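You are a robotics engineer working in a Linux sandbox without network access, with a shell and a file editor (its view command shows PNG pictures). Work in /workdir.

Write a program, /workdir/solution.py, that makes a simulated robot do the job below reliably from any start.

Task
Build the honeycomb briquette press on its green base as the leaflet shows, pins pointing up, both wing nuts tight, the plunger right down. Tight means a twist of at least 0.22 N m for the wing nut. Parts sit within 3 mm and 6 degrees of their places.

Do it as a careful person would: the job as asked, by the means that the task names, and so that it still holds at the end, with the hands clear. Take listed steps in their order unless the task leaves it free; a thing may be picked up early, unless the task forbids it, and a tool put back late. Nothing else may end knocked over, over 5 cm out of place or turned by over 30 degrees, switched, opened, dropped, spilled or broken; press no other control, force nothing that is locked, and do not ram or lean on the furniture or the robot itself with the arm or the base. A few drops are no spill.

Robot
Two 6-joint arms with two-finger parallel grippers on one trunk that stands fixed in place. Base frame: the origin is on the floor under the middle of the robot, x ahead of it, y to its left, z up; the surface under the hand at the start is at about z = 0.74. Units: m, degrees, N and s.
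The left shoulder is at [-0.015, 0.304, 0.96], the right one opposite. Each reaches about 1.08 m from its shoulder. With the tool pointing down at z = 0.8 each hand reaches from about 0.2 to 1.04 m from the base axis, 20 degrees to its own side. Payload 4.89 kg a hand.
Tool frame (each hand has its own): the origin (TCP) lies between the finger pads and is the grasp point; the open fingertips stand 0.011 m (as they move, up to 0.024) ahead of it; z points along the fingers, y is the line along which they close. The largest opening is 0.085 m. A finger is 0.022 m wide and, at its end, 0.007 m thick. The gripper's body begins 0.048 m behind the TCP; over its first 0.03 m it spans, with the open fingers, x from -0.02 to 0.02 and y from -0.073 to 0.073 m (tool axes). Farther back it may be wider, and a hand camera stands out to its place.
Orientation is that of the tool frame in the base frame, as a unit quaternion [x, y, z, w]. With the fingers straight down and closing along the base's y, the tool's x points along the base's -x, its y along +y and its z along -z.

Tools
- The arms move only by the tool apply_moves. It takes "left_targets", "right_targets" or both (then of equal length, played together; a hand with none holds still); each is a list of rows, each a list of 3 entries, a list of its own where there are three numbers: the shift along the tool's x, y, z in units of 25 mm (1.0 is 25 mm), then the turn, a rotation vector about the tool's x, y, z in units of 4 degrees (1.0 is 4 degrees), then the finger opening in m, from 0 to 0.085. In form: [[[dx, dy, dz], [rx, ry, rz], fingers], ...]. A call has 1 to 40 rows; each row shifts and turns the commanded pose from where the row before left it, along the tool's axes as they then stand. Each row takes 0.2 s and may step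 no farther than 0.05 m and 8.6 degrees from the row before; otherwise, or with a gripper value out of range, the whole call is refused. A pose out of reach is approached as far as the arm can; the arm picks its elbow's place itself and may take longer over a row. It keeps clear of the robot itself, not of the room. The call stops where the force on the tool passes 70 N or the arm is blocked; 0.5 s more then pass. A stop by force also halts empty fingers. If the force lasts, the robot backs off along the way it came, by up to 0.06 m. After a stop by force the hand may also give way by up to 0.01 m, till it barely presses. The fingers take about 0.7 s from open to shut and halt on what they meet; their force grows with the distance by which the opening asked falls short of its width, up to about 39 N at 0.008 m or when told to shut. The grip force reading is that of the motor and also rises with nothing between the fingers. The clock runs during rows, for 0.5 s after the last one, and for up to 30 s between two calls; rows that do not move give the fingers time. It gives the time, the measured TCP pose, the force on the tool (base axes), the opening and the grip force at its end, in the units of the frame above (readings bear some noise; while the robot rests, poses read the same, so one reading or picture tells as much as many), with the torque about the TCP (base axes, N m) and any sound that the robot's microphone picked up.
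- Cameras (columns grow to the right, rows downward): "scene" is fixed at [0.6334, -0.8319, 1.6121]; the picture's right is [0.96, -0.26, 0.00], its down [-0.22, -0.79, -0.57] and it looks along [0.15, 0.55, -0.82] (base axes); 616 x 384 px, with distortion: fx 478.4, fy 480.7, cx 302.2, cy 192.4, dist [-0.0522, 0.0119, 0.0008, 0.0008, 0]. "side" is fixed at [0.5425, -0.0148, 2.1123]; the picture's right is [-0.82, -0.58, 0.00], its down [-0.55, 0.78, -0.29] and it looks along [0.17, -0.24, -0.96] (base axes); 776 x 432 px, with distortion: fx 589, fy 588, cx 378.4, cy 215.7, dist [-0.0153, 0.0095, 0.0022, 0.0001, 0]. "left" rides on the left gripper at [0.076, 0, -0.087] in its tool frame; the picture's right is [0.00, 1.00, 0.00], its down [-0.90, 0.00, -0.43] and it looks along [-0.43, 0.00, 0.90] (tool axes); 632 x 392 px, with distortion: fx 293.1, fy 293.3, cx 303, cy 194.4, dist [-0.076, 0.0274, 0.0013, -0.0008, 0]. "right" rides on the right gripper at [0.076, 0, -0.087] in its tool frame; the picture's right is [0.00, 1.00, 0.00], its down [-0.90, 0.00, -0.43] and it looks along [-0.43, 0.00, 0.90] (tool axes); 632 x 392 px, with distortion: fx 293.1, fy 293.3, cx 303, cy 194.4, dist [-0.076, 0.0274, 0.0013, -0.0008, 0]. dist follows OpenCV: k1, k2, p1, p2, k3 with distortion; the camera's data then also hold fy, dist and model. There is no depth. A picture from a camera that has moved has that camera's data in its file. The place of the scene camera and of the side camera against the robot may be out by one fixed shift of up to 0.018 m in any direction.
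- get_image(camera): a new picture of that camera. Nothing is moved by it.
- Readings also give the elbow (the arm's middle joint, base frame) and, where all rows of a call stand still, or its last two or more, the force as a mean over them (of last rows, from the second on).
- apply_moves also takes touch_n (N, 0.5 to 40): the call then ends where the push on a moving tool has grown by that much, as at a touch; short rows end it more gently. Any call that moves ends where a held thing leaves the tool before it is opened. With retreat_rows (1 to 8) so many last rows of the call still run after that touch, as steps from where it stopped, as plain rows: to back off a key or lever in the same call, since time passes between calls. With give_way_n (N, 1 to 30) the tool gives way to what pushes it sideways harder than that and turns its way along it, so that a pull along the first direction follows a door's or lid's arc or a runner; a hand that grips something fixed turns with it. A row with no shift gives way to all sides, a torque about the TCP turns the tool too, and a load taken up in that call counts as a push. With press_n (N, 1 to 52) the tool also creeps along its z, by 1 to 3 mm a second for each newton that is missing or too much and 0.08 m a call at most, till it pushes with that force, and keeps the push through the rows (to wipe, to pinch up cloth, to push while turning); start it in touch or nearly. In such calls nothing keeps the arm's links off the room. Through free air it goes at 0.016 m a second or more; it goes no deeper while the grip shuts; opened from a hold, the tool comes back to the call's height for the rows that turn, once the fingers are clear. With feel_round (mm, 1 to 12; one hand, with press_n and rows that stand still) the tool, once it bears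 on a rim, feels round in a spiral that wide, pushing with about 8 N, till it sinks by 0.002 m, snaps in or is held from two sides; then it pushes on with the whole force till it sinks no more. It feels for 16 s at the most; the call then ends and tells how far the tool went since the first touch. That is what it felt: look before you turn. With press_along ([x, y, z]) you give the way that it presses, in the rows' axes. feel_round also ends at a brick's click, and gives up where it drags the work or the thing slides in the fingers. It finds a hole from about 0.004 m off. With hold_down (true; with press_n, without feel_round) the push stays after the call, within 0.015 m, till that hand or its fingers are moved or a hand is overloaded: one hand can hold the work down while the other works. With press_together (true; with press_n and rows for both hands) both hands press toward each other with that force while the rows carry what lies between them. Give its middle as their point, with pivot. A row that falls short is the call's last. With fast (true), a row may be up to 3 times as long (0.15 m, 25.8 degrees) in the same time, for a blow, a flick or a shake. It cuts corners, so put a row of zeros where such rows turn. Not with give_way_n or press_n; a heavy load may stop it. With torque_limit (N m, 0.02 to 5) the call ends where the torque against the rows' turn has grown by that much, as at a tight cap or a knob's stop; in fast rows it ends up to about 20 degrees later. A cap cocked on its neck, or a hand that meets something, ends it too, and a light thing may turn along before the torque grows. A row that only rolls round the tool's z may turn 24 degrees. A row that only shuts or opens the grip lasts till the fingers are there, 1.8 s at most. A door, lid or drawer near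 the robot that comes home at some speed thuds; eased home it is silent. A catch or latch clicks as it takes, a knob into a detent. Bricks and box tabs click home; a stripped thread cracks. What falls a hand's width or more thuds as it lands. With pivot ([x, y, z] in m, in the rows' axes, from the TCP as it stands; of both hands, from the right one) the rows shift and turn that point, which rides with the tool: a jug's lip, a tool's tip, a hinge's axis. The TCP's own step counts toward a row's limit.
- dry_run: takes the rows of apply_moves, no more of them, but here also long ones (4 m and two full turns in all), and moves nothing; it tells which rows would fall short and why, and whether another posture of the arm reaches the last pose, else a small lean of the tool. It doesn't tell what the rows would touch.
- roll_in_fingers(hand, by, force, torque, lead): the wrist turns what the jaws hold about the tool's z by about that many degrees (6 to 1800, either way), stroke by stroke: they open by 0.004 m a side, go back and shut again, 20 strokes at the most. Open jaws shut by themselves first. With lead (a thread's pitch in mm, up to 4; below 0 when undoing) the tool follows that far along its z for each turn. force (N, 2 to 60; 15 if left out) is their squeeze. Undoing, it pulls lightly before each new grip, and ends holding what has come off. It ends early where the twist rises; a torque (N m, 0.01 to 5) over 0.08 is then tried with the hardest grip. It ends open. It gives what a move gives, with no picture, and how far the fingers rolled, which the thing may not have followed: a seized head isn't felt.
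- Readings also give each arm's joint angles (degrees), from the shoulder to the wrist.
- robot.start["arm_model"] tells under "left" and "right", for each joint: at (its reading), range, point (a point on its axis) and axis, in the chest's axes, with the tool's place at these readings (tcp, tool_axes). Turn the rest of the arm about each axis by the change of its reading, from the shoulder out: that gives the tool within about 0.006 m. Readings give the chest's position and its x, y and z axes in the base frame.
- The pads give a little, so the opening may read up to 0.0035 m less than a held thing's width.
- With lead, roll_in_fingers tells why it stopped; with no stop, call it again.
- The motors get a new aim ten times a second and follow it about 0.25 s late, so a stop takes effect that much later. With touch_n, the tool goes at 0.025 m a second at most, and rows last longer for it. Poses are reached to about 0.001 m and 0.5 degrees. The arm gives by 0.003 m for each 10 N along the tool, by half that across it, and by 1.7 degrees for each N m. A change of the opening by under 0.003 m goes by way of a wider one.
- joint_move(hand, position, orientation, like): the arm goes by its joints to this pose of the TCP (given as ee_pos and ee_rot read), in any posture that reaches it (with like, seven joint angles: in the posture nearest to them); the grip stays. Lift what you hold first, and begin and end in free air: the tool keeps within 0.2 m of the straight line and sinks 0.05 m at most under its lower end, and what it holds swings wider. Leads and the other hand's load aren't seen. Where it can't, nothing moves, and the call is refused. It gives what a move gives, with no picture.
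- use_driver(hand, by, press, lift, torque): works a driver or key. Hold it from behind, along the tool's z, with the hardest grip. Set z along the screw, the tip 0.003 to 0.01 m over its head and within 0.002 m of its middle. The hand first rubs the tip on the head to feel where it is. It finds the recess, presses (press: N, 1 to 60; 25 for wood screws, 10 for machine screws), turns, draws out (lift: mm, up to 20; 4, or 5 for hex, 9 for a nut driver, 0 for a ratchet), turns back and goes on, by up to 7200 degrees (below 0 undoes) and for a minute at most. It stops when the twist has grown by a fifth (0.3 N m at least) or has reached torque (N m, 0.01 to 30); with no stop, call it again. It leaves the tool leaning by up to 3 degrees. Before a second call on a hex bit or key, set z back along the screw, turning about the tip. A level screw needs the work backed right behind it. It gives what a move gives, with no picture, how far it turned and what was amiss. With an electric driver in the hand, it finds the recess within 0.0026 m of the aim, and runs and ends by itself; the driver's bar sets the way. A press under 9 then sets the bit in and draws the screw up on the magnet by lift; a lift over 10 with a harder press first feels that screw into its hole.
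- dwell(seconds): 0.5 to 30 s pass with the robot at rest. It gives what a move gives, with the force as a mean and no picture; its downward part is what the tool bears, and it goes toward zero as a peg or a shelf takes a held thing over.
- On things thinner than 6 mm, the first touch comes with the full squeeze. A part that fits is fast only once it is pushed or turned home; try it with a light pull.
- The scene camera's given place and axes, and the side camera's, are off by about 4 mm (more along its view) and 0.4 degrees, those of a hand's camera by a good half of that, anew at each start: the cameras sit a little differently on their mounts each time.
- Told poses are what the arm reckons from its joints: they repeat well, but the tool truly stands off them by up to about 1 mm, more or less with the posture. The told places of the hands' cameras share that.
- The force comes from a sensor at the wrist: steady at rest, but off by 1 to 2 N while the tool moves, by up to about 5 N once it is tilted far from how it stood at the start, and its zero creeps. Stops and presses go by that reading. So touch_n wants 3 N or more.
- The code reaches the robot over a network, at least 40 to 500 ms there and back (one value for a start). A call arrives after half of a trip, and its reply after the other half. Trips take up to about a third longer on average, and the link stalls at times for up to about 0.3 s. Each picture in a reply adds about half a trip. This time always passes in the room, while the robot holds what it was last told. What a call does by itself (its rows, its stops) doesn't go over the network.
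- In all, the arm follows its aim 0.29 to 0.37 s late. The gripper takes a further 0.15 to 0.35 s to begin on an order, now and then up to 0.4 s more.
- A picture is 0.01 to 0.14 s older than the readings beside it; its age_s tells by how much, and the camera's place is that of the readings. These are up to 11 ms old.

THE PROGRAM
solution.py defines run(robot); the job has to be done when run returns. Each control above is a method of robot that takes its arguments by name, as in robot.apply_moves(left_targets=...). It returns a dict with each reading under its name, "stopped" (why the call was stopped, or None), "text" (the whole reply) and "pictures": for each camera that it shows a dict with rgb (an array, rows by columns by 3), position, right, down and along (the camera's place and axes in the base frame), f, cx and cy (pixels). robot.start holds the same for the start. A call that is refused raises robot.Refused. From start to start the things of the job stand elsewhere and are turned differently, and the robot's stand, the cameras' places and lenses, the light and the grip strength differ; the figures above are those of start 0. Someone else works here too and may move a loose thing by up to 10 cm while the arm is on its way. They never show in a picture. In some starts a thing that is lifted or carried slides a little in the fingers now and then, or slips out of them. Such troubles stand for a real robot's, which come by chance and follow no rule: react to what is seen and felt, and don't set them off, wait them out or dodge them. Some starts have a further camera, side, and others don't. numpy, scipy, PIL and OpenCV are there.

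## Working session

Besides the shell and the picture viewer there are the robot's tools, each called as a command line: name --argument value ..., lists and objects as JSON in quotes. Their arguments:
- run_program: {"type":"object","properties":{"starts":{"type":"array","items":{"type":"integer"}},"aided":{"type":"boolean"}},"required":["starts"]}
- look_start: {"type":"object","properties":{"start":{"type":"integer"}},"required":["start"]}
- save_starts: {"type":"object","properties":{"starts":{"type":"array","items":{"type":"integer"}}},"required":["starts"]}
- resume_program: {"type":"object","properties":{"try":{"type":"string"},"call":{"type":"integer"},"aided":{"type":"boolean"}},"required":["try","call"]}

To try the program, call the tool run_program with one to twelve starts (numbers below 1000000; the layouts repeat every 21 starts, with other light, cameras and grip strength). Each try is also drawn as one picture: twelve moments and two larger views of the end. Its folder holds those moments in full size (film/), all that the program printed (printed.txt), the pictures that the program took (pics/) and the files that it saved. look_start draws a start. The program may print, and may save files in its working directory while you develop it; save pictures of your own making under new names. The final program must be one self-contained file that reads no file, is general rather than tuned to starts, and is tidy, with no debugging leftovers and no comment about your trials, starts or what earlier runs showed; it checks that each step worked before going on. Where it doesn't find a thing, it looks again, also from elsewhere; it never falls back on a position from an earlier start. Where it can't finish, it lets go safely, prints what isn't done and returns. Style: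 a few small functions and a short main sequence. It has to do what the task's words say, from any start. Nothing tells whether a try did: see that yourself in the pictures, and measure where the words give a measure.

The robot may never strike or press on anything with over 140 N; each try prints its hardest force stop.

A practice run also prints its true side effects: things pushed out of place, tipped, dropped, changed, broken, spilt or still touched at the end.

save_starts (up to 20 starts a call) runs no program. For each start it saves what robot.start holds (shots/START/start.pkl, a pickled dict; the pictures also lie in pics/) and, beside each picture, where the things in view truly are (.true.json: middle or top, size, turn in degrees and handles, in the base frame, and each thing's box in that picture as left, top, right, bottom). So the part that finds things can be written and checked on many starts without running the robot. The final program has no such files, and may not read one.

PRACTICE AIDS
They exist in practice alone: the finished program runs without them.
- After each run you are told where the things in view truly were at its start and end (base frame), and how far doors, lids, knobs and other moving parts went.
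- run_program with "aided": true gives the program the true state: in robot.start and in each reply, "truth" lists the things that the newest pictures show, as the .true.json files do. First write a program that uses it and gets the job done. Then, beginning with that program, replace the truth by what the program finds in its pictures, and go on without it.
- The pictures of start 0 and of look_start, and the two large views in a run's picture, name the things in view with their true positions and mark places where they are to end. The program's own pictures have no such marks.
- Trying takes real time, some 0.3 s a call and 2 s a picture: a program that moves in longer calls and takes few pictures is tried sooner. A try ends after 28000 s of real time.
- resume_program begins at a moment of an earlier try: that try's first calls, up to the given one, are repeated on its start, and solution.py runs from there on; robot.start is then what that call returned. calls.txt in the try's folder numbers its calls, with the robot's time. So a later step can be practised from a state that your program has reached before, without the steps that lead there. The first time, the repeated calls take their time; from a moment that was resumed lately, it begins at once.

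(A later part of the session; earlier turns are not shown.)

```bash
cd /workdir && cat src/d_hand.py src/e_bench.py
```

```text
# ---------------------------------------------------------------- the hand

DOWN = np.diag([-1.0, 1, -1, 1])    # fingers down, closing along y, the camera on the -x side
SHOULDER = np.array([0.06, -0.42, 0.96])
REACH = 0.812                       # from the shoulder to the first wrist joint
SCATTER = np.array([0.0003] * 3 + [0.2] * 3)


def wrist(tool):
    """The way from the shoulder to the first wrist joint, and the hand's roll from the middle of its range."""
    centre = apply(tool, [0, 0, -0.242]) - SHOULDER
    side = polar(1, heading(centre) + np.degrees(np.arccos(0.134 / np.hypot(*centre[:2]))))
    link = unit(np.cross(tool[:3, 2], side))
    return centre - 0.134 * side - 0.1 * link, heading(-link @ tool[:3, :3])


def within_reach(tool):
    way = wrist(tool)[0]
    return pose(*unit(way) * min(REACH - np.linalg.norm(way), 0)) @ tool


def lean_of(tool):
    return tilt_of(tool @ DOWN)


def boxes(opening):
    """The hand from its fingertips to its wrist: least and greatest x, y and z of each section."""
    tip, half = fingertip(opening), opening / 2
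    return np.array([[(left, -wide, back), (right, wide, front)] for left, right, wide, back, front in [
        (-0.011, 0.011, half + 0.007, tip - 0.007, tip),
        (-0.012, 0.012, half + 0.013, tip - 0.042, tip - 0.007),
        (-0.02, 0.02, half + 0.036, tip - 0.06, tip - 0.042),
        (-0.02, 0.02, half / 4 + 0.063, -0.085, tip - 0.06),
        (-0.045, 0.1, 0.045, -0.2, -0.085),
        (-0.07, 0.07, 0.07, -0.31, -0.19)]])


def room(tool, opening, points):
    """The gap between the hand and the nearest of these points."""
    local = apply(inverse(tool), points)
    return min(np.maximum(low - local, local - high).max(1).min() for low, high in boxes(opening))


def lowest(tool, opening):
    return tool[2, 3] + (boxes(opening) * tool[2, :3]).min(1).sum(1).min()


def between(start, goal, step):
    """Poses on the straight way to goal; the wrist rolls the way round that its range allows."""
    turn = wrist(goal)[1] - wrist(start)[1]
    turn += wrap(heading(-goal[:3, 0]) - heading(-start[:3, 0]) - turn)
    lean = untwist(inverse(start) @ pose(yaw=-turn) @ goal)[3:]
    way = goal[:3, 3] - start[:3, 3]
    count = int(np.ceil(max(np.linalg.norm(way) / step, (abs(turn) + np.linalg.norm(lean)) / 8, 1)))
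    path = []
    for share in np.arange(1, count + 1) / count:
        path.append(pose(yaw=share * turn) @ start @ twist(np.r_[0, 0, 0, share * lean]))
        path[-1][:3, 3] = start[:3, 3] + share * way
    return path


class Hand:
    """The right arm with its fingers and camera."""

    def __init__(self, robot):
        self.robot, self.mount, self.opening = robot, np.eye(4), 0.085
        self.held = 0.0                 # the width of what is in the fingers
        self.clear = 0.9                # the height that clears everything on the table
        self.note(robot.start)
        self.aim = self.tool

    def note(self, reply):
        """Takes in a reply's readings; tells whether the call ran to its end."""
        self.tool = pose(*reply["right_ee_pos"])
        self.tool[:3, :3] = Rotation.from_quat(reply["right_ee_rot"]).as_matrix()
        self.width = reply["right_gripper_width"]
        self.force, self.torque = np.array(reply["right_force"]), np.array(reply["right_ft_torque"])
        return not reply.get("stopped")

    def follow(self, path, loaded=False, **options):
        """Goes through the poses, a row each. In free air, the aim takes up any miss beyond the arm's scatter."""
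        steps = [untwist(inverse(a) @ b) for a, b in zip([self.aim] + path, path)]
        rows = [[list(step[:3] / 0.025), list(step[3:] / 4), self.opening] for step in steps]
        done = all(self.note(self.robot.apply_moves(right_targets=rows[k:k + 40], **options))
                   for k in range(0, len(rows), 40))
        miss = untwist(inverse(path[-1]) @ self.tool) * (not loaded)
        self.aim = path[-1] @ twist(miss - np.clip(miss, -SCATTER, SCATTER)) if done else self.tool
        if self.width < self.held * 0.4:
            self.held = 0.0
            raise Trouble("it slipped out of the fingers")
        return done

    def move(self, *goals, step=0.03, **options):
        path = [self.aim]
        for goal in goals:
            path += between(path[-1], goal, step)
        return self.follow([within_reach(place) for place in path[1:] + path[-1:]], **options)

    def rise(self, height, **options):
        return self.move(raised(self.aim, height), **options)

    def go(self, *goals):
        if not self.move(*goals) or apart(goals[-1], self.tool) > 0.005:
            raise Trouble("the hand did not get to its goal")

    def travel(self, goal):
        """Takes the empty hand up, across and down to goal."""
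        height = max(self.clear + 0.025, goal[2, 3]) if apart(goal, self.tool) > 0.02 else goal[2, 3]
        self.go(*[raised(place, max(height - place[2, 3], 0)) for place in (self.tool, goal)], goal)

    def settle(self, goal):
        """Ends right on goal. The last steps are downward ones, as tiny corrections alone are not followed."""
        for height in (0.008, 0.004, 0):
            self.go(raised(goal, height))

    def fingers(self, opening):
        self.opening, self.held = opening, 0.0
        self.follow([self.aim] * 2, loaded=True)

    def look(self):
        reply = self.robot.get_image(camera="right")
        view = View(reply["pictures"]["right"], self.mount)
        hide_fingers(view, self.tool, self.width)
        return view


# ---------------------------------------------------------------- the table

@dataclass(eq=False)
class Thing:
    """A part, where it was last known to be, and its pose in the tool's frame while it is held."""
    part: Part
    place: np.ndarray = None
    lost: bool = True
    grip: np.ndarray = None


def survey(hand, place, turn=0):
    """Eight pictures from above place, all the way round."""
    hand.opening = 0.085
    views = []
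    for yaw, ahead, height in ([(y, 0.04, 0.25) for y in (-45, -135)] + [(y, 0, 0.16) for y in (-135, -45, 45, 135)]
                               + [(y, 0.04, 0.25) for y in (135, 45)]):
        height = max(place[2, 3] + height, hand.clear + 0.025)
        hand.travel(pose(*place[:2, 3], height, yaw + turn) @ pose(ahead) @ DOWN)
        views.append(hand.look())
    return views


def find_base(hand):
    """The base's pose and the survey that shows it."""
    views = [View(picture) for picture in hand.robot.start["pictures"].values()]
    level = pose(0.6, -0.2, 0.74 + BASE_HEIGHT)
    cells, scores = colour_map(views, BASE, level, 0.7)
    place = pose(*cells.reshape(-1, 2)[scores.argmax()], level[2, 3])
    for turn in (0, 20):
        views = survey(hand, place, turn)
        for _, base in find(views, BASE, place, 0.1 + turn / 100, 1):
            place = base = true_mount(views, pose(*base[:3, 3], wrap(yaw_of(base), 180)))
            if agreement(views, BASE, base)[0] > 0.6:
                base = fit(views, BASE, raised(base, feel_height(hand, base)), mount_play=MOUNT_PLAY)
                hand.mount = views[0].mount
                log('base', untwist(base), untwist(hand.mount), agreement(views, BASE, base))
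                return base, views
    raise Trouble("the base was not found")


def feel_height(hand, base):
    """How much higher the base's top is felt than it was thought to be."""
    spot = base @ pose(0.055, 0, fingertip(0)) @ DOWN
    hand.opening = 0
    hand.go(raised(spot, 0.06), raised(spot, 0.008))
    if hand.move(raised(spot, -0.01), step=0.001, touch_n=4):
        raise Trouble("the base was not felt")
    return hand.tool[2, 3] - spot[2, 3]


class Bench:
    """The base and the parts around it."""

    def __init__(self, hand):
        self.hand = hand
        self.base, views = find_base(hand)
        self.table = raised(self.base, -BASE_HEIGHT)
        self.things = [Thing(part) for part in [PLATE, BARREL, COLLAR, PLUNGER, NUT, NUT] + [PIN] * len(HOLES)]
        self.plate, self.barrel, self.collar, self.plunger = self.things[:4]
        self.nuts, self.pins = self.things[4:6], self.things[6:]
        self.fixtures = [apply(self.base, BASE.solid)]
        score, slots = find_rack(views, raised(self.table, PIN.rest), 0.33)
        log('rack', score)
        for pin, slot in zip(self.pins, slots if score > 0.2 else []):
            pin.place, pin.lost = fit(views, PIN, slot), False
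            self.fixtures.append(apply(slot, np.insert(square_grid(0.018, 0.004).reshape(-1, 2), 2, 0.014, axis=1)))
        for thing in self.things[:6]:
            self.spot(thing, views)
        if not self.plate.lost:
            self.fixtures.append(apply(raised(self.plate.place, -0.006), PLATE.solid))

    def spot(self, thing, views):
        """Finds the thing in a survey, apart from others of its kind."""
        part = thing.part
        taken = [other.place for other in self.things if other.part is part and not other.lost]
        found = [result for rest in {part.rest, 0} for result in find(views, part, raised(self.table, rest), 0.36, 8)
                 if all(apart(result[1], place) > 0.015 for place in taken)]
        score, place = max(found, key=lambda result: result[0], default=(0, None))
        log('spot', part.name, score, None if place is None else untwist(place))
        if score > 0.47:
            thing.place, thing.lost = place, False

    def locate(self, thing):
        """Looks for a thing whose place is not known, from other sides if need be."""
        for turn in (0, 20, -20):
            if thing.lost:
                self.spot(thing, survey(self.hand, self.base, turn))
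        if thing.lost:
            raise Trouble("it was not found")

    def points(self, but):
        """Points all over the fixtures and the other things."""
        return np.vstack(self.fixtures + [apply(thing.place, thing.part.solid) for thing in self.things
                                          if thing is not but and not thing.lost])

    def margin(self, tool, opening, points):
        """The least of the hand's margins at this pose: room, reach and roll. Below zero it does not go there."""
        way, roll = wrist(tool)
        margins = [0.015, (REACH - np.linalg.norm(way)) / 3, (168 - abs(roll)) / 1500, (52 - lean_of(tool)) / 300]
        if lowest(tool, opening) < self.table[2, 3]:
            margins.append(lowest(tool, opening) - self.table[2, 3])
        if lean_of(tool) > 35:
            open_side = pose(*unit(SHOULDER - self.base[:3, 3]) * 0.15) @ self.base
            margins += [(0.25 - apart(tool @ pose(z=-0.242), open_side)) / 3, (SHOULDER + way)[2] - 0.905]
        return min(margins + [room(tool, opening, points)]) if min(margins) > -0.01 else min(margins) - 0.1

    def ease(self, tool, opening, points):
        """The margin, with a liking for the camera toward the press."""
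        margin = self.margin(tool, opening, points)
        return margin - (margin < 0) - 0.02 * apart(tool @ pose(0.08), self.base) - 5e-6 * abs(wrist(tool)[1])

    def easiest(self, thing, places, grasp, opening):
        points = self.points(thing)
        best = max(places, key=lambda place: self.ease(place @ grasp, opening, points) - 0.02 * apart(place, thing.place))
        log('easiest', thing.part.name, untwist(best), 'margin %.4f roll %.0f' % (self.margin(best @ grasp, opening, points), wrist(best @ grasp)[1]))
        return best

    def route(self, thing, goal):
        """The hand's way with the held thing to goal: round the press, and no higher than it has to be."""
        start, points, centre = self.hand.aim, self.points(thing), self.base[:3, 3]
        path = [start] + between(start, goal, 0.025)
        radii = [apart(tool @ thing.grip, self.base) for tool in path]
        for k, radius in enumerate(radii):
            outward = unit(((path[k] @ thing.grip)[:3, 3] - centre) * [1, 1, 0])
            path[k] = pose(*outward * max(min(radii[0], radii[-1]) - radius, 0)) @ path[k]
        swept = [apply(tool @ thing.grip, thing.part.solid) for tool in path]
        feet = [body[:, 2].min() for body in swept]
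        under = cKDTree(np.vstack(swept)[:, :2]).query(points[:, :2], distance_upper_bound=0.01)[0] < 1
        height = max(points[under, 2].max(initial=self.table[2, 3] + 0.025) + 0.015, feet[0] + 0.02, feet[-1])
        for height in height + np.arange(0, 0.15, 0.01):
            level = [raised(tool, height - foot) for tool, foot in zip(path, feet)]
            if min(room(tool, self.hand.width, points) for tool in level) > 0.006:
                break
        log('route', thing.part.name, 'foot %.3f' % height, len(path))
        return level + [goal]
```

```bash
cd /workdir && cat src/f_grip.py src/g_job.py; cat mk.sh dev_tail.py off.py t8.py x4.py
```

```text
# ---------------------------------------------------------------- gripping and placing

@dataclass
class Way:
    """How a part is held and set down."""
    tips: np.ndarray            # where the fingertips go on the part
    width: float                # of the part between them
    opening: float              # on the way to it
    release: float              # on letting go
    entry: float = 0.006        # height over its seat from which it may meet something
    slack: float = 0.005        # a touch this near to its seat means that it is in
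    turns: tuple = (0, 180)     # about the part's axis, for other grasps of the same kind
    play: tuple = (0.002, 0.001, 0.001, 1, 3, 1)

    @cached_property
    def grasp(self):
        return self.tips @ pose(z=fingertip(self.width)) @ DOWN

    def around(self, place):
        return [place @ pose(yaw=turn) for turn in self.turns]


def slanted(height, yaw, lean, bite):
    """Fingertips that lean from a part's axis and pass it by bite, with the camera on either side."""
    tips = pose(z=height, yaw=yaw) @ twist([0.011 * abs(np.cos(np.radians(lean))) - bite, 0, 0, 0, lean, 0])
    return [tips, tips @ pose(yaw=180)]


ROUND = range(0, 360, 15)
NUT_PLAY = (0.002, 0.0003, 0.0003, 0, 1, 0)
BY_EAR = Way(pose(0.066, 0, 0.001), 0.032, 0.046, 0.042, entry=0.026)
BY_SHANK = Way(pose(z=0.061), 0.012, 0.026, 0.016, entry=0.02, slack=0.008, turns=ROUND)
BY_WALL = Way(pose(0, 0.0462, 0.05), 0.004, 0.02, 0.008, entry=0.066)
BY_WINGS = Way(pose(z=0.0165), 0.0045, 0.014, 0.009, entry=0.016, slack=0.0115, play=NUT_PLAY)
BY_RIM = Way(twist([0, 0.0515, 0.018, -28, 0, 0]), 0.005, 0.02, 0.012, entry=0.012, turns=ROUND)
BY_HANDLE = Way(pose(z=0.117, yaw=90), 0.022, 0.04, 0.036, entry=0.09)
SPARE_WAYS = {
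    PIN.name: [Way(tips, 0.012, 0.026, 0.026, turns=ROUND) for height in (0.025, 0.043, 0.06) for lean in (45, 90)
               for tips in slanted(height, 0, lean, 0.005)],
    NUT.name: [BY_WINGS, Way(pose(0.021, 0, 0.016), 0.004, 0.009, 0.012, play=NUT_PLAY),
               Way(pose(0, -0.007, 0.0155, -90), 0.037, 0.045, 0.045)]}


def best_grasp(bench, thing, place, ways):
    """Of all these grasps on the thing at place, the easiest: its margin, its way and the place turned for it."""
    points = bench.points(thing)
    way, place = max(((way, turned) for way in ways for turned in way.around(place)),
                     key=lambda pair: bench.ease(pair[1] @ pair[0].grasp, pair[0].opening, points))
    return bench.margin(place @ way.grasp, way.opening, points), way, place


def take(bench, thing, way):
    """Looks at the thing from close by, goes to it by touch and grips it."""
    hand, part = bench.hand, thing.part
    place = best_grasp(bench, thing, thing.place, [way])[2]
    log('take', part.name, untwist(place), 'margin %.4f' % bench.margin(place @ way.grasp, way.opening, bench.points(thing)), 'lean %.0f' % lean_of(place @ way.grasp))
    thing.lost = True
    hand.opening = way.opening
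    hand.travel(raised(place @ way.grasp @ pose(z=-0.03), 0.012))
    hand.settle(place @ way.grasp @ pose(z=-0.03))
    views = [hand.look()]
    thing.place = fit(views, part, search(views, part, place, 0.003, 3))
    log('relook', part.name, agreement(views, part, thing.place), mm(inverse(place) @ thing.place))
    if agreement(views, part, thing.place)[0] < 0.22:
        raise Trouble("it is no longer there")
    goal = thing.place @ way.grasp
    if not hand.move(goal, step=0.004, touch_n=8) and np.linalg.norm((goal - hand.tool)[:3, 3]) > 0.003:
        raise Trouble("the fingers met something")
    hand.fingers(0)
    if abs(hand.width - way.width) > 0.0025:
        raise Trouble("the fingers did not close on it properly")
    hand.held, thing.grip = hand.width, inverse(hand.tool) @ thing.place


def measure_grip(hand, thing, way):
    """Sees how the thing sits in the fingers now; it may have slid in them."""
    views, part = [hand.look()], replace(thing.part, sunk=0)
    slides = [pose(x, 0, z) for x in (0, -0.004, 0.004) for z in (0, 0.004)]
    places = [fit(views, part, hand.tool @ slide @ thing.grip, way.play, hand.tool) for slide in slides]
    scores = [agreement(views, part, place)[0] - 0.04 * (k > 0) for k, place in enumerate(places)]
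    log('in hand', part.name, np.round(scores, 2), mm(inverse(hand.tool) @ places[np.argmax(scores)] @ inverse(thing.grip)), 'w', hand.width, 'grip', untwist(thing.grip).round(5).tolist())
    thing.grip = inverse(hand.tool) @ places[np.argmax(scores)]


def lower(hand, thing, way, seat):
    """Lowers the held thing by touch, feeling round where it bears on a rim; tells whether it went in."""
    goal = seat @ inverse(thing.grip)
    hand.settle(raised(goal, way.entry + 0.004))
    for _ in range(3):
        left = hand.aim[2, 3] - goal[2, 3] + 0.008
        hand.move(raised(hand.aim, -left), step=max(left / 35, 0.001), touch_n=6)
        log('lowered', mm(inverse(seat) @ hand.tool @ thing.grip), hand.force, hand.torque)
        if (hand.tool @ thing.grip)[2, 3] - seat[2, 3] < way.slack:
            return True
        hand.follow([hand.aim] * 3, press_n=8, feel_round=3, press_along=list(-hand.tool[2, :3]))
        log('felt', mm(inverse(seat) @ hand.tool @ thing.grip), hand.force)
        hand.move(raised(pose(*(hand.tool @ thing.grip - seat)[:3, 3]) @ goal, 0.003))
    return False


def set_down(bench, thing, way, seats):
    """Carries the held thing to the easiest of the seats and lowers it there."""
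    hand = bench.hand
    seat = bench.easiest(thing, seats, inverse(thing.grip), way.release)
    hand.rise(0.015, step=0.005)
    for _ in range(3):
        hand.go(*bench.route(thing, raised(seat, way.entry + 0.016) @ inverse(thing.grip)))
        measure_grip(hand, thing, way)
        if lower(hand, thing, way, seat):
            thing.place, thing.grip = seat, None
            return
    raise Trouble("it does not go in")


def let_go(hand, way):
    hand.fingers(way.release)
    hand.move(hand.aim @ pose(z=-0.05), step=0.01)


def check(hand, thing):
    """Sees that the thing stands where it was put."""
    views = [hand.look()]
    place = fit(views, thing.part, thing.place, ANY_WAY)
    log('placed', thing.part.name, agreement(views, thing.part, place), mm(inverse(thing.place) @ place))
    thing.lost = False


def back_off(bench, thing, way):
    """Puts down what is still held, and takes the hand away."""
    hand = bench.hand
    if thing.grip is not None and hand.held:
        set_down(bench, thing, way, [thing.place])
    elif thing.grip is not None:
        log('LOST', thing.part.name, untwist(hand.tool @ thing.grip))
        hand.clear = max(hand.clear, apply(hand.tool @ thing.grip, thing.part.surface)[:, 2].max())
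        thing.grip = None
    let_go(hand, way)


def bring(bench, thing, way, seats, finish=None):
    """One attempt to bring the thing to one of the seats; tells whether it worked."""
    try:
        take(bench, thing, way)
        set_down(bench, thing, way, seats)
        if finish:
            finish(bench, thing)
    except Trouble as trouble:
        log('TROUBLE', thing.part.name, trouble)
        print(f"{thing.part.name}: {trouble}")
        back_off(bench, thing, way)
        return False
    let_go(bench.hand, way)
    check(bench.hand, thing)
    return not thing.lost


def free_seats(bench, thing, stance=np.eye(4)):
    """Places on the table where the thing has room, in this stance."""
    body = apply(stance, thing.part.surface)
    stance = pose(*-body[:, :2].mean(0), -body[:, 2].min()) @ stance
    spots = [bench.table @ pose(*polar(radius, bearing)) for radius in (0.125, 0.155) for bearing in ROUND]
    gaps = cKDTree(bench.points(thing)[:, :2]).query([spot[:2, 3] for spot in spots])[0]
    needed = min(gaps.max(), np.ptp(body[:, :2], axis=0).max() / 2 + 0.025)
    return [spot @ pose(yaw=yaw) @ stance for spot, gap in zip(spots, gaps) if gap >= needed for yaw in ROUND[::2]]


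def fetch_out(bench, thing):
    """Stands up in the open a thing that lies or is hemmed in; failing that, lays it where that can be done."""
    ways = SPARE_WAYS.get(thing.part.name, [])
    standing = [way for way in ways if lean_of(way.grasp) < 50]
    for choice in filter(None, (standing, ways)):
        margin, way, _ = best_grasp(bench, thing, thing.place, choice)
        if margin > -0.001 and choice is standing:
            return bring(bench, thing, way, free_seats(bench, thing))
        if margin > -0.003:
            seats = free_seats(bench, thing, DOWN @ inverse(way.grasp))
            handy = [seat for seat in seats[::5] if best_grasp(bench, thing, seat, standing)[0] > 0]
            return bring(bench, thing, way, handy or seats)
    raise Trouble("the hand cannot get at it")


def install(bench, thing, way, seats, finish=None):
    """Brings the thing to one of the seats, starting over where that goes wrong."""
    for _ in range(8):
        bench.locate(thing)
        if tilt_of(thing.place) > 40 or best_grasp(bench, thing, thing.place, [way])[0] < -0.003:
            fetch_out(bench, thing)
        elif bring(bench, thing, way, seats, finish):
            return
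    raise Trouble(f"the {thing.part.name} could not be set in place")


# ---------------------------------------------------------------- the wing nuts

PITCH = 0.00125
TIGHT = 0.45                    # N m, as read while turning
NUT_SEAT = 0.011                # on the barrel's ear, over the base


def half_turn(hand, axis):
    """Turns the nut on by half a turn; tells whether it came tight on the way."""
    idle = hand.torque[2]
    helix = [axis @ pose(z=PITCH * angle / 360, yaw=angle) for angle in range(15, 181, 15)]
    if hand.follow(helix, loaded=True, torque_limit=0.25) and hand.torque[2] - idle < 0.2:
        return False
    for _ in range(12):
        hand.follow([hand.aim @ pose(yaw=turn) for turn in (1.5, 3)], loaded=True)
        if hand.torque[2] - idle > TIGHT:
            return True
    raise Trouble("the nut neither runs freely nor comes tight")


def regrip(hand, axis):
    """Opens, rises over the wings, turns back and grips the nut again."""
    hand.opening, hand.held = BY_WINGS.release, 0.0
    up = raised(axis, 0.013)
    back = [up @ pose(yaw=angle) for angle in [180, *range(180, -1, -20), 0]]
    hand.follow([hand.aim] * 4 + back + [raised(axis, 0.006), axis])
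    hand.fingers(0)
    if abs(hand.width - BY_WINGS.width) > 0.002 or hand.tool[2, 3] - axis[2, 3] > 0.003:
        raise Trouble("the fingers missed the wings")


def screw_down(bench, nut):
    """Screws the held nut down its stud till it is tight. The fingertips stay above the stud."""
    hand = bench.hand
    seated = (nut.place @ BY_WINGS.grasp)[2, 3]
    axis = pose(*hand.aim[:3, 3], heading(-hand.aim[:3, 0])) @ DOWN
    for _ in range(24):
        start = hand.tool
        if half_turn(hand, axis):
            log('tight', _, 'dz %.1f' % (1e3 * (hand.tool[2, 3] - seated)))
            nut.place = pose(*nut.place[:3, 3], heading(-hand.tool[:3, 0]))
            return
        axis[:2, 3] = (start[:2, 3] + hand.tool[:2, 3]) / 2
        axis[2, 3] = max(axis[2, 3] - PITCH / 2, seated + 0.0008)
        regrip(hand, axis)
    raise Trouble("the nut does not come tight")


def stud_seat(bench, side):
    """A nut's seat, turned so that the wrist has half a turn ahead of it."""
    spot = apply(bench.base, [side * STUD, 0, NUT_SEAT])
    return pose(*spot, heading(spot - SHOULDER) + 40)


# ---------------------------------------------------------------- the job

def room_for(way, place, points):
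    """The gap that the best of these grasps leaves to the points."""
    return max(room(turned @ way.grasp, way.opening, points) for turned in way.around(place))


def clear_nuts(bench):
    """Moves a nut outward if the base, or later the barrel, would keep the hand from it."""
    press = apply(bench.base, np.vstack([BASE.solid, BARREL.solid + [0, 0, 0.006]]))
    for nut in bench.nuts:
        for _ in range(4):
            bench.locate(nut)
            if apart(nut.place, bench.base) > 0.115 and room_for(BY_WINGS, nut.place, press) > 0.006:
                break
            fetch_out(bench, nut)


def clear_plunger(bench, spot):
    """Moves the plunger to spot if the hand would meet it at the nuts."""
    bench.locate(bench.plunger)
    points = apply(bench.plunger.place, PLUNGER.solid)
    places = [stud_seat(bench, side) @ pose(yaw=yaw) for side in (-1, 1) for yaw in ROUND]
    gap = min([room(place @ BY_WINGS.grasp, BY_WINGS.opening, points) for place in places]
              + [room_for(BY_WINGS, nut.place, points) for nut in bench.nuts])
    log('plunger gap', gap)
    if gap < 0.008:
        bearing = heading(spot[:3, 3] - bench.base[:3, 3])
        install(bench, bench.plunger, BY_HANDLE, BY_HANDLE.around(pose(*spot[:3, 3], bearing)))


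def pin_seats(bench):
    """For each hole, from the far side toward the rack, the seats at which the camera has a free view."""
    rack = pose(*np.mean([pin.place[:3, 3] for pin in bench.pins], axis=0))
    holes = sorted((bench.base @ pose(*hole[:2], -0.014) for hole in HOLES), key=lambda hole: -apart(hole, rack))
    return [sorted((hole @ pose(yaw=yaw) for yaw in ROUND[::4]), key=lambda seat: apart(seat @ pose(-0.08), rack))[:2]
            for hole in holes]


def run(robot):
    hand = Hand(robot)
    bench = Bench(hand)
    base = bench.base
    clear_nuts(bench)
    install(bench, bench.plate, BY_EAR, BY_EAR.around(base))
    for pin, seats in zip(sorted(bench.pins, key=lambda pin: apart(pin.place, base)), pin_seats(bench)):
        install(bench, pin, BY_SHANK, seats)
    bench.locate(bench.barrel)
    vacated = bench.barrel.place
    install(bench, bench.barrel, BY_WALL, BY_WALL.around(raised(base, 0.006)))
    clear_plunger(bench, vacated)
    for nut, side in zip(sorted(bench.nuts, key=lambda nut: apart(nut.place, stud_seat(bench, 1))), (1, -1)):
        install(bench, nut, BY_WINGS, [stud_seat(bench, side)], screw_down)
    install(bench, bench.collar, BY_RIM, BY_RIM.around(raised(base, 0.066)))
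    install(bench, bench.plunger, BY_HANDLE, BY_HANDLE.around(raised(base, 0.006)))
    hand.rise(0.1)
#!/bin/bash
# mk.sh [extra files] : development build
cd /workdir; cat src/*.py "$@" dev_tail.py > solution.py; python3 -m py_compile solution.py


# ---- development wrapper
import pickle, traceback, os
np.set_printoptions(precision=4, suppress=True, linewidth=200)
_LOG = []
def log(*a):
    _LOG.append(' '.join(str(x) for x in a))
def mm(T):
    d = untwist(T); return '[%.1f %.1f %.1f | %.1f %.1f %.1f]' % (*(d[:3] * 1e3), *d[3:])
class _Spy:
    def __init__(s, r): s.r = r; s.start = r.start; s.n = 0; s.last = r.start
    def __getattr__(s, name):
        f = getattr(s.r, name)
        def g(**k):
            s.n += 1
            out = f(**k)
            if name == 'get_image':
                pic = out['pictures'][k['camera']]; L = s.last
                pickle.dump(dict(pic=pic, p=L['right_ee_pos'], q=L['right_ee_rot'], w=L['right_gripper_width'], mount=_H[0].mount if _H else None), open('p%03d.pkl' % s.n, 'wb'))
                log('  #%d picture' % s.n)
            elif name == 'dry_run': log('  #%d dry' % s.n, out['text'][:200])
            else:
                s.last = out
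                o = {a: b for a, b in k.items() if a != 'right_targets'}
                extra = [l for l in out['text'].split('\n') if not l.startswith(('left', 'right', 'chest', 'time'))]
                log('  #%d' % s.n, name[:5], len(k.get('right_targets', [])), o or '', 't%.1f' % out['time'], out['right_ee_pos'], 'F', out['right_force'], 'T', out['right_ft_torque'], 'w', out['right_gripper_width'], out['right_gripper_force'], 'q6', out['right_joint angles'][-1], ' '.join(extra).replace('the force on the tool changed by as much as was asked; the commanded pose now lies on the row\'s line, as far along as the tool got', 'TOUCH')[:400])
            return out
        return g
_H = []
_init = Hand.__init__
def _init2(self, robot): _init(self, robot); _H.append(self)
Hand.__init__ = _init2
_run = run
def run(robot):
    try: _run(_Spy(robot))
    except Exception:
        log(traceback.format_exc()); print(traceback.format_exc()[-600:])
    finally: open('log.txt', 'w').write('\n'.join(_LOG) + '\n')
import pickle,time,glob
for f in sorted(glob.glob('/workdir/src/[a-c]_*.py')): exec(compile(open(f).read(),f,'exec'))
from truth import truth
np.set_printoptions(precision=4,suppress=True,linewidth=170)
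def load(f,mount=np.eye(4),opening=0.085):
    d=pickle.load(open(f,'rb')); v=View(d['pic'],mount); v.rgb=d['pic']['rgb']
    T=np.eye(4); T[:3,:3]=Rotation.from_quat(d['q']).as_matrix(); T[:3,3]=d['p']; v.tool=T
    hide_fingers(v,T,d.get('w',opening)); return v
def draw(v,items,z=3,crop=True,pad=15):
    im=cv2.resize(v.rgb[:,:,::-1],None,fx=z,fy=z,interpolation=cv2.INTER_CUBIC); im=(255*(im/255.)**0.7).astype(np.uint8)
    im[...,0]=np.where(cv2.resize(v.free,None,fx=z,fy=z)<0.5,np.minimum(im[...,0].astype(int)+60,255),im[...,0])
    U=np.vstack([v.outline(p,T)[1] for p,T in items]+[np.zeros((0,2))]); U=(U+0.5)*z-0.5
    for u in U: cv2.circle(im,(int(round(u[0])),int(round(u[1]))),1+z//6,(255,0,255),-1)
    if not crop or not len(U): return im
    lo=np.maximum(U.min(0)-pad*z,0).astype(int); hi=(U.max(0)+pad*z).astype(int); return im[lo[1]:hi[1],lo[0]:hi[0]]
def tile(ims,out,cols=3,w=620,h=None):
    h=h or w; M=np.zeros(((len(ims)+cols-1)//cols*h,cols*w,3),np.uint8)
    for k,im in enumerate(ims):
        s=min(w/im.shape[1],h/im.shape[0]); im=cv2.resize(im,None,fx=s,fy=s,interpolation=cv2.INTER_AREA)[:h,:w]
        r,c=divmod(k,cols); M[r*h:r*h+im.shape[0],c*w:c*w+im.shape[1]]=im
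    cv2.imwrite(out,M)
from off import *
import re,sys
def cases(d,what):
    L=open(f'runs/{d}/log.txt').read().split('\n'); out=[]
    for k,l in enumerate(L):
        if l.startswith(what):
            j=k
            while 'picture' not in L[j]: j-=1
            f=f'runs/{d}/p%03d.pkl'%int(re.search(r'#(\d+)',L[j]).group(1)); v=load(f,pickle.load(open(f,'rb'))['mount'])
            if 'hand' in what: pl=v.tool@twist(np.array(eval(l.split('grip')[1])))
            else:
                while not L[j].startswith('take'): j-=1
                pl=twist(np.array(re.findall(r'-?[\d.]+(?:e-?\d+)?',L[j].split(']')[0]),float))
            out.append((v,pl))
    return out
if __name__=='__main__':
    ims=[]
    for d,ks in (('015_start2',(0,2)),('015_start3',(0,3)),('015_start13',(0,2))):
        for k in ks:
            v,pl=cases(d,'relook pin')[k]; ims.append(draw(v,[(PIN,pl)],z=4,pad=22))
    for d,ks in (('015_start2',(0,2)),('015_start3',(0,3)),('015_start13',(0,2))):
        for k in ks:
            v,pl=cases(d,'in hand pin')[k]; ims.append(draw(v,[(replace(PIN,sunk=0),pl)],z=4,pad=22))
    tile(ims,'v/a.png',6,290,560)

# ---- experiment: let go mid-carry
def _drop(bench, thing, way, seats, share):
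    hand = bench.hand
    take(bench, thing, way)
    seat = bench.easiest(thing, seats, inverse(thing.grip), way.release)
    hand.rise(0.015, step=0.005)
    path = [hand.aim]
    for g in bench.route(thing, raised(seat, way.entry + 0.016) @ inverse(thing.grip)): path += between(path[-1], g, 0.03)
    k = int(share * (len(path) - 1))
    path = (path + path[-1:] * 4)[:k + 5]
    steps = [untwist(inverse(a) @ b) for a, b in zip(path, path[1:])]
    rows = [[list(s[:3] / 0.025), list(s[3:] / 4), 0 if i < k - 1 else way.width + 0.012] for i, s in enumerate(steps)]
    hand.note(hand.robot.apply_moves(right_targets=rows[:40])); hand.aim = hand.tool; hand.held = 0
    thing.drop = hand.tool @ thing.grip
    log('DROPPED', thing.part.name, share, untwist(thing.drop))
    thing.grip = None
    let_go(hand, way)

def _save(bench, name):
    pickle.dump(dict(base=bench.base, fixtures=bench.fixtures, things=[(t.part.name, t.place, t.lost, getattr(t, 'drop', None)) for t in bench.things]), open(name, 'wb'))

def run(robot):
    hand = Hand(robot); bench = Bench(hand); base = bench.base
    _save(bench, 'state0.pkl')
    rng = np.random.default_rng(int(abs(robot.start['left_ee_pos'][1]) * 1e6 + bench.nuts[0].place[0, 3] * 1e6))
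    install(bench, bench.plate, BY_EAR, BY_EAR.around(base))
    for k, (pin, seats) in enumerate(zip(sorted(bench.pins, key=lambda pin: apart(pin.place, base)), pin_seats(bench))):
        try:
            if k < 4: bring(bench, pin, BY_SHANK, seats)
            else: _drop(bench, pin, BY_SHANK, seats, [0.95, 0.6, 0.3][k - 4] + rng.uniform(-0.15, 0.05))
        except Trouble as t: log('X', t); pin.grip = None; let_go(hand, BY_SHANK)
    for nut, side in zip(sorted(bench.nuts, key=lambda nut: apart(nut.place, stud_seat(bench, 1))), (1, -1)):
        try: _drop(bench, nut, BY_WINGS, [stud_seat(bench, side)], rng.uniform(0.3, 1))
        except Trouble as t: log('X', t); nut.grip = None; let_go(hand, BY_WINGS)
    log('SURVEY'); survey(hand, base)
    _save(bench, 'state1.pkl')
```

```bash
cd /workdir && grep -n "PIN" src_v2/*.py | head -40; cat t9.py; grep -v "^  #" runs/015_start3/log.txt | cut -c1-220 | head -90
```

```text
src_v2/b_parts.py:88:PIN = Part("pin", arc([0, 0, 0.086], 0.003, 14), 0, rest=0.006,
src_v2/c_vision.py:177:    cells, scores = edge_map(views, PIN, place, reach)
src_v2/e_job.py:59:        self.things = [Thing(part) for part in [PLATE, BARREL, COLLAR, PLUNGER, NUT, NUT] + [PIN] * len(HOLES)]
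src_v2/e_job.py:62:        score, slots = find_rack(views, raised(self.table, PIN.rest), 0.33)
src_v2/e_job.py:65:            pin.place = fit(views, PIN, slot)
from t8 import *
def mk(r,L,sunk=0.02): return Part("pin", np.vstack([arc([0, 0, 0.086], r, 14), arc([0, 0, 0], 0.006, 14)]), 0, rest=0.006, sunk=sunk, rods=[([0, 0, 0], [0, 0, 0.086-L], 0.006, 0.006), ([0, 0, 0.086-L], [0, 0, 0.086], 0.006, r)])
# lying pins of start 3, from the truth
fs=sorted(glob.glob('runs/015_start3/p*.pkl'))[-8:]; V=[load(f,pickle.load(open(f,'rb'))['mount']) for f in fs]
ims=[]
P=mk(0.0024,0.012)
best=None
for yaw in range(0,360,3):
    T=pose(0.87,-0.443,0.746,yaw)@twist([0,0,0,0,90,0])@pose(z=-0.043); a=agreement(V,P,T)[0]
    if best is None or a>best[0]: best=(a,T)
T=fit(V,P,best[1],ANY_WAY); print(best[0],agreement(V,P,T),untwist(T))
for r in (0.002,0.0024,0.0028):
    print(r,[round(agreement(V,mk(r,L),fit(V,mk(r,L),T,ANY_WAY))[0],3) for L in (0.008,0.010,0.012,0.014,0.016)])
C=[c for d in ('2','4','8','9','13') for c in cases('015_start'+d,'relook pin')]
for r in (0.002,0.0022,0.0024,0.0026,0.003):
    print(r,[round(np.mean([agreement([v],mk(r,L),fit([v],mk(r,L),pl,[.002,.002,0,0,0,0]))[0] for v,pl in C]),3) for L in (0.008,0.010,0.012,0.014,0.016)])
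tile([draw(v,[(P,T)],z=8,pad=8) for v in V[2:6]],'v/a.png',4,450)
base [ 0.8138 -0.3747  0.7618  0.      0.     44.9122] [-0.0018 -0.0023  0.0021 -0.1596  0.0318  0.0946] [0.8207]
rack 0.37657675
spot lifting plate 0.7911074461811587 [  0.8894  -0.1976   0.7538   0.       0.     -44.2502]
spot barrel 0.6981230941569017 [  0.6279  -0.4893   0.7398   0.       0.     -57.5143]
spot collar 0.8435762774743394 [ 1.0199 -0.332   0.7398  0.      0.      0.1745]
spot plunger 0.7251344633190839 [ 0.7933 -0.6109  0.7398  0.      0.     22.4428]
spot wing nut 0.6618344009302647 [ 0.8834 -0.4269  0.7398  0.      0.     52.0842]
spot wing nut 0.6479882757358442 [  0.899   -0.4987   0.7398   0.       0.     -18.6923]
take lifting plate [  0.8894  -0.1976   0.7538   0.       0.     -44.2502] margin 0.0027 lean 0
relook lifting plate [0.9051] [-0.8 -0.1 0.0 | 0.0 0.0 0.0]
easiest lifting plate [ 0.8138 -0.3747  0.7618  0.      0.     44.9122] margin 0.0018 roll 48
route lifting plate foot 0.810 13
TROUBLE lifting plate it slipped out of the fingers
LOST lifting plate [  0.848   -0.2549   0.8041   0.1478  -0.0255 -14.879 ]
spot lifting plate 0.7894642284872457 [  0.8963  -0.1995   0.7538   0.       0.     -43.305 ]
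take lifting plate [  0.8963  -0.1995   0.7538   0.       0.     -43.305 ] margin 0.0027 lean 0
relook lifting plate [0.9087] [-0.2 -0.1 0.0 | 0.0 0.0 0.0]
easiest lifting plate [ 0.8138 -0.3747  0.7618  0.      0.     44.9122] margin 0.0023 roll 48
route lifting plate foot 0.810 13
in hand lifting plate [0.87 0.73 0.25 0.79 0.05 0.05] [-0.3 -0.0 -0.2 | 0.2 -0.4 0.0] w 0.032 grip [0.0664, 0.00051, 0.02422, 0.05752, 179.99999, 0.0]
lowered [-0.5 -0.1 0.5 | 0.1 0.1 -0.1] [-0.5  0.1  0.3] [ 0.06 -0.12  0.01]
placed lifting plate [0.8591] [-0.4 -0.1 -0.4 | -0.1 -0.6 -0.0]
take pin [ 0.682  -0.2562  0.7458  0.      0.     52.3391] margin 0.0142 lean 0
relook pin [0.3478] [5.0 0.1 0.0 | 0.0 0.0 0.1]
easiest pin [  0.8408  -0.382    0.7478   0.       0.     -15.0878] margin 0.0150 roll -8
route pin foot 0.784 10
in hand pin [0.23 0.18 0.22 0.22 0.22 0.24] [4.8 0.2 4.0 | -0.3 1.2 0.0] w 0.0121 grip [-0.00064, 0.00033, 0.08472, 0.56896, -179.9991, -0.0]
lowered [0.5 0.4 4.4 | 0.2 -0.1 -0.1] [ 0.5 -0.3  0.5] [0.02 0.04 0.02]
placed pin [0.2639] [-0.1 1.1 -0.3 | 1.0 0.3 -0.1]
take pin [ 0.6617 -0.2812  0.7458  0.      0.     51.6226] margin 0.0143 lean 0
relook pin [0.4] [-1.0 -0.6 0.0 | 0.0 0.0 0.1]
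easiest pin [  0.821   -0.4017   0.7478   0.       0.     -75.0878] margin -0.0009 roll -66
route pin foot 0.784 17
in hand pin [0.42 0.3  0.28 0.41 0.4  0.41] [-0.2 0.5 -0.1 | -0.0 0.1 0.0] w 0.0121 grip [6e-05, -0.00038, 0.08532, -0.01987, -179.94996, -0.16193]
lowered [0.2 0.3 0.2 | -0.2 0.1 -0.1] [0.3 0.3 0.1] [-0.05  0.08  0.04]
placed pin [0.5547] [0.7 0.2 -0.1 | -0.0 -0.4 -0.2]
take pin [ 0.7022 -0.2316  0.7458  0.      0.     51.6717] margin 0.0144 lean 0
relook pin [0.3776] [-1.0 0.1 0.0 | 0.0 0.0 -0.4]
easiest pin [  0.8336  -0.3549   0.7478   0.       0.     -75.0878] margin 0.0104 roll -70
route pin foot 0.784 17
in hand pin [0.46 0.34 0.32 0.46 0.39 0.39] [-3.0 0.5 4.3 | -0.2 0.7 -0.0] w 0.0121 grip [-0.00044, 0.00029, 0.08462, -0.56906, 179.94947, -0.16233]
lowered [-0.2 0.7 15.7 | 0.2 0.1 0.0] [ 0.5 -0.2  0.1] [0.05 0.08 0.01]
felt [1.6 0.7 -4.1 | 0.3 -1.0 0.0] [0.  0.1 0.3]
lowered [1.6 0.8 -4.2 | -0.0 0.2 0.0] [-0.1 -0.4  0.2] [0.06 0.01 0.03]
placed pin [0.57] [0.6 0.4 0.3 | 0.1 -0.2 -0.1]
take pin [   0.6416   -0.3062    0.7458   -0.       -0.     -128.6144] margin 0.0143 lean 0
relook pin [0.7682] [0.3 0.6 0.0 | 0.0 0.0 -0.1]
easiest pin [  0.7939  -0.3944   0.7478   0.       0.     -15.0878] margin 0.0103 roll -6
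route pin foot 0.784 16
in hand pin [0.35 0.24 0.27 0.32 0.33 0.39] [3.8 0.3 3.8 | 0.3 2.1 0.0] w 0.0121 grip [-0.00033, -0.00023, 0.08482, -0.22529, 179.95019, -0.16221]
lowered [-0.2 -0.5 15.8 | -0.0 0.1 0.1] [-0.7 -0.7  0.5] [ 0.08 -0.1   0.03]
felt [-0.8 -2.5 14.3 | 0.4 -0.3 -0.6] [1.5 0.7 7.3]
lowered [-1.7 -3.3 14.3 | -0.0 0.2 0.5] [ 0.5 -0.5  1.1] [0.07 0.05 0.03]
felt [-1.6 -6.1 13.4 | -0.1 -0.1 -0.1] [ 1.3 -0.8  6.2]
lowered [-2.7 -6.1 13.1 | -0.1 -0.0 0.5] [ 0.3 -0.4  1.3] [0.05 0.04 0.03]
felt [-5.1 -6.0 12.5 | -0.8 -0.1 -0.8] [-0.3 -2.8  7.8]
route pin foot 0.784 2
in hand pin [0.15 0.13 0.17 0.18 0.31 0.31] [4.1 0.2 -0.1 | 0.3 1.6 0.0] w 0.0117 grip [0.00657, -0.0003, 0.08853, 0.22766, -177.96005, -0.24792]
lowered [-1.0 0.0 12.4 | -0.1 0.0 0.3] [ 0.  -0.2  0.7] [ 0.   -0.04  0.01]
felt [-1.2 -2.2 11.3 | 0.3 -0.4 -0.5] [ 1.9 -0.8  6.9]
lowered [-3.0 -2.4 11.3 | -0.1 0.1 0.4] [-0.3 -0.6  1.5] [ 0.08 -0.03  0.03]
felt [-3.3 -4.7 10.7 | 0.0 -0.2 -0.0] [ 1.8 -0.5  6.5]
lowered [-5.4 -5.2 10.5 | 0.1 0.3 0.4] [ 0.6 -0.5  1.3] [0.05 0.05 0.03]
felt [-8.0 -4.4 9.6 | -0.4 -0.1 -0.3] [-0.2 -2.5  9. ]
route pin foot 0.784 3
in hand pin [0.19 0.12 0.21 0.16 0.27 0.31] [3.4 0.1 3.8 | 0.2 1.1 -0.0] w 0.0117 grip [0.01322, -0.00052, 0.08819, 0.29299, -176.31958, -0.71377]
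lowered [0.1 0.5 5.8 | -0.0 -0.1 -0.1] [ 0.  -0.2  0.6] [0.03 0.02 0.05]
placed pin [0.13] [-0.3 0.2 -0.3 | 0.6 -0.3 -0.0]
take pin [ 0.7223 -0.2066  0.7458  0.      0.     51.6031] margin 0.0143 lean 0
relook pin [0.3964] [-1.0 0.2 0.0 | 0.0 0.0 -0.3]
easiest pin [  0.8138  -0.3747   0.7478   0.       0.     -15.0878] margin -0.0014 roll -8
route pin foot 0.784 10
DROPPED pin 0.806826288403825 [  0.8138  -0.3747   0.7837   0.0002  -0.1149 -15.0982]
take pin [  0.6216  -0.3312   0.7458   0.       0.     126.7209] margin 0.0150 lean 0
relook pin [0.4831] [0.4 -0.1 0.0 | 0.0 0.0 -0.1]
easiest pin [  0.8066  -0.3476   0.7478   0.       0.     -15.0878] margin 0.0097 roll -10
route pin foot 0.784 19
DROPPED pin 0.5764170631230168 [ 0.7651 -0.3435  0.7831  0.2299  0.3449 16.3297]
take pin [ 0.7424 -0.1818  0.7458  0.      0.     96.5195] margin 0.0150 lean 0
relook pin [0.2534] [-0.8 0.9 0.0 | 0.0 0.0 -0.7]
easiest pin [  0.7867  -0.3674   0.7478   0.       0.     -75.0878] margin 0.0101 roll -69
route pin foot 0.784 23
DROPPED pin 0.2888313013177693 [ 0.7602 -0.258   0.7836  0.1032 -0.1118 26.0383]
take wing nut [ 0.8834 -0.4269  0.7398  0.      0.     52.0842] margin -0.0085 lean 0
relook wing nut [0.3435] [2.6 -3.9 0.0 | 0.0 0.0 -2.7]
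easiest wing nut [ 0.8761 -0.3125  0.7728  0.      0.     47.5019] margin 0.0016 roll 49
route wing nut foot 0.803 7
DROPPED wing nut 0.8190911484155696 [ 0.8759 -0.3132  0.8048 -0.1233  0.002  47.6043]
take wing nut [  0.899   -0.4987   0.7398   0.       0.     -18.6923] margin 0.0150 lean 0
relook wing nut [0.5405] [0.1 0.2 0.0 | 0.0 0.0 1.3]
```

```bash
cd /workdir && python3 t8.py && cat src_v2/e*.py | sed -n 1,140p
```

```text
# ---------------------------------------------------------------- the table

@dataclass(eq=False)
class Thing:
    """A part, where it stands (None if that is not known) and its pose in the tool's frame while it is held."""
    part: Part
    place: np.ndarray = None
    grip: np.ndarray = None


def survey(hand, place, turn=0):
    """Eight pictures from above place, all the way round."""
    hand.opening = 0.085
    views = []
    for yaw, ahead, height in ([(y, 0.04, 0.25) for y in (-45, -135)] + [(y, 0, 0.16) for y in (-135, -45, 45, 135)]
                               + [(y, 0.04, 0.25) for y in (135, 45)]):
        hand.travel(pose(*place[:3, 3], yaw + turn) @ pose(ahead, 0, height) @ DOWN, hang=0.02)
        views.append(hand.look())
    return views


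def find_base(hand):
    """The base's pose and the survey that shows it. The base also serves to true up the camera's mount."""
    views = [View(picture) for picture in hand.robot.start["pictures"].values()]
    level = pose(0.6, -0.2, 0.74 + BASE_HEIGHT)
    cells, scores = colour_map(views, BASE, level, 0.7)
    place = pose(*cells.reshape(-1, 2)[scores.argmax()], level[2, 3])
    for turn in (0, 20):
        views = survey(hand, place, turn)
        for score, base in find(views, BASE, place, 0.1 + turn / 100, 1):
            if score > 0.5:
                return true_up(hand, views, pose(*base[:3, 3], wrap(yaw_of(base), 180))), views
    raise Trouble("the base was not found")


def true_up(hand, views, base):
    """Feels for the base's height, and fits the base and the camera's mount together."""
    options = dict(mount_play=[0.003] * 3 + [0.4] * 3, reaches=(6, 4, 2.5, 1.5, 1.5))
    base = fit(views, BASE, base, **options)
    spot = base @ pose(0.055, 0, fingertip(0)) @ DOWN
    hand.opening = 0
    hand.move(raised(spot, 0.06), raised(spot, 0.008))
    if hand.move(raised(spot, -0.01), step=0.001, touch_n=4):
        raise Trouble("the base was not felt")
    base = fit(views, BASE, raised(base, hand.tool[2, 3] - spot[2, 3]), **options)
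    hand.mount = views[0].mount
    log('base', untwist(base), untwist(hand.mount))
    return base


class Bench:
    """The base and the parts around it."""

    def __init__(self, hand):
        self.hand = hand
        self.base, views = find_base(hand)
        self.table = raised(self.base, -BASE_HEIGHT)
        self.things = [Thing(part) for part in [PLATE, BARREL, COLLAR, PLUNGER, NUT, NUT] + [PIN] * len(HOLES)]
        self.plate, self.barrel, self.collar, self.plunger = self.things[:4]
        self.nuts, self.pins = self.things[4:6], self.things[6:]
        score, slots = find_rack(views, raised(self.table, PIN.rest), 0.33)
        log('rack', score)
        for pin, slot in zip(self.pins, slots if score > 0.25 else []):
            pin.place = fit(views, PIN, slot)
        for thing in self.things[:6]:
            self.spot(thing, views)

    def spot(self, thing, views):
        """Finds the thing in a survey, apart from others of its kind."""
        part = thing.part
        taken = [other.place for other in self.things if other.part is part and other.place is not None]
        found = [result for rest in {part.rest, 0} for result in find(views, part, raised(self.table, rest), 0.36, 8)
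                 if all(apart(result[1], place) > 0.015 for place in taken)]
        score, place = max(found, key=lambda result: result[0], default=(0, None))
        log('spot', part.name, score, None if place is None else untwist(place))
        thing.place = place if score > (0.47 if part.colour else 0.3) else None

    def locate(self, thing):
        """Looks for a thing whose place is not known, from other sides if need be."""
        for turn in (0, 20, -20):
            if thing.place is None:
                self.spot(thing, survey(self.hand, self.base, turn))
        if thing.place is None:
            raise Trouble("it was not found")

    def points(self, but):
        """Points all over the base and the other things."""
        return np.vstack([apply(self.base, BASE.surface())] + [
            apply(thing.place, thing.part.surface()) for thing in self.things
            if thing is not but and thing.place is not None])

    def easiest(self, thing, places, grasp, opening):
        """The place at which the hand has room and reach for this grasp, with its camera toward the press."""
        points = self.points(thing)

        def ease(place):
            tool = place @ grasp
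            roll = abs(wrist_roll(tool))
            margin = min(room(tool, opening, points), spare_reach(tool) / 3, (160 - roll) / 1000, 0.015)
            return margin - 0.02 * apart(tool @ pose(0.08), self.base) - 5e-6 * roll
        best = max(places, key=ease)
        log('easiest', thing.part.name, untwist(best), 'room %.4f spare %.3f roll %.0f' % (room(best @ grasp, opening, points), spare_reach(best @ grasp), wrist_roll(best @ grasp)))
        return best


# ---------------------------------------------------------------- gripping and placing

@dataclass
class Way:
    """How a part is held and set down."""
    tips: np.ndarray            # where the fingertips go on the part
    width: float                # of the part between them
    opening: float              # on the way to it
    release: float              # on letting go
    entry: float                # height over its seat from which it may meet something
    slack: float                # a touch this near to its seat means that it is in
    above: float = 0.02         # how far over the entry it is measured in the hand
    turns: tuple = (0, 180)     # about the part's axis, for other grasps of the same kind
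    play: tuple = (0.002, 0.001, 0.001, 1, 3, 1)

    @property
    def grasp(self):
        return self.tips @ pose(z=fingertip(self.width)) @ DOWN

    def around(self, place):
        return [place @ pose(yaw=turn) for turn in self.turns]

    def room_at(self, place, points):
        """The gap that the best of its grasps leaves to these points."""
        return max(room(turned @ self.grasp, self.opening, points) for turned in self.around(place))


NUT_PLAY = (0.002, 0.0003, 0.0003, 0, 1, 0)
BY_EAR = Way(pose(0.066, 0, 0.001), 0.032, 0.046, 0.042, entry=0.026, slack=0.003)
BY_SHANK = Way(pose(z=0.061), 0.012, 0.026, 0.016, entry=0.02, slack=0.008, above=0.07, turns=(0,))
BY_WALL = Way(pose(0, 0.0462, 0.05), 0.004, 0.02, 0.008, entry=0.066, slack=0.002)
BY_WINGS = Way(pose(z=0.0165), 0.0045, 0.014, 0.009, entry=0.016, slack=0.0115, play=NUT_PLAY)
BY_ONE_WING = Way(pose(0.021, 0, 0.016), 0.004, 0.009, 0.012, entry=0.004, slack=0.003, play=NUT_PLAY)
BY_WING_TIPS = Way(pose(0, -0.007, 0.0155, -90), 0.037, 0.045, 0.045, entry=0.004, slack=0.003)
```

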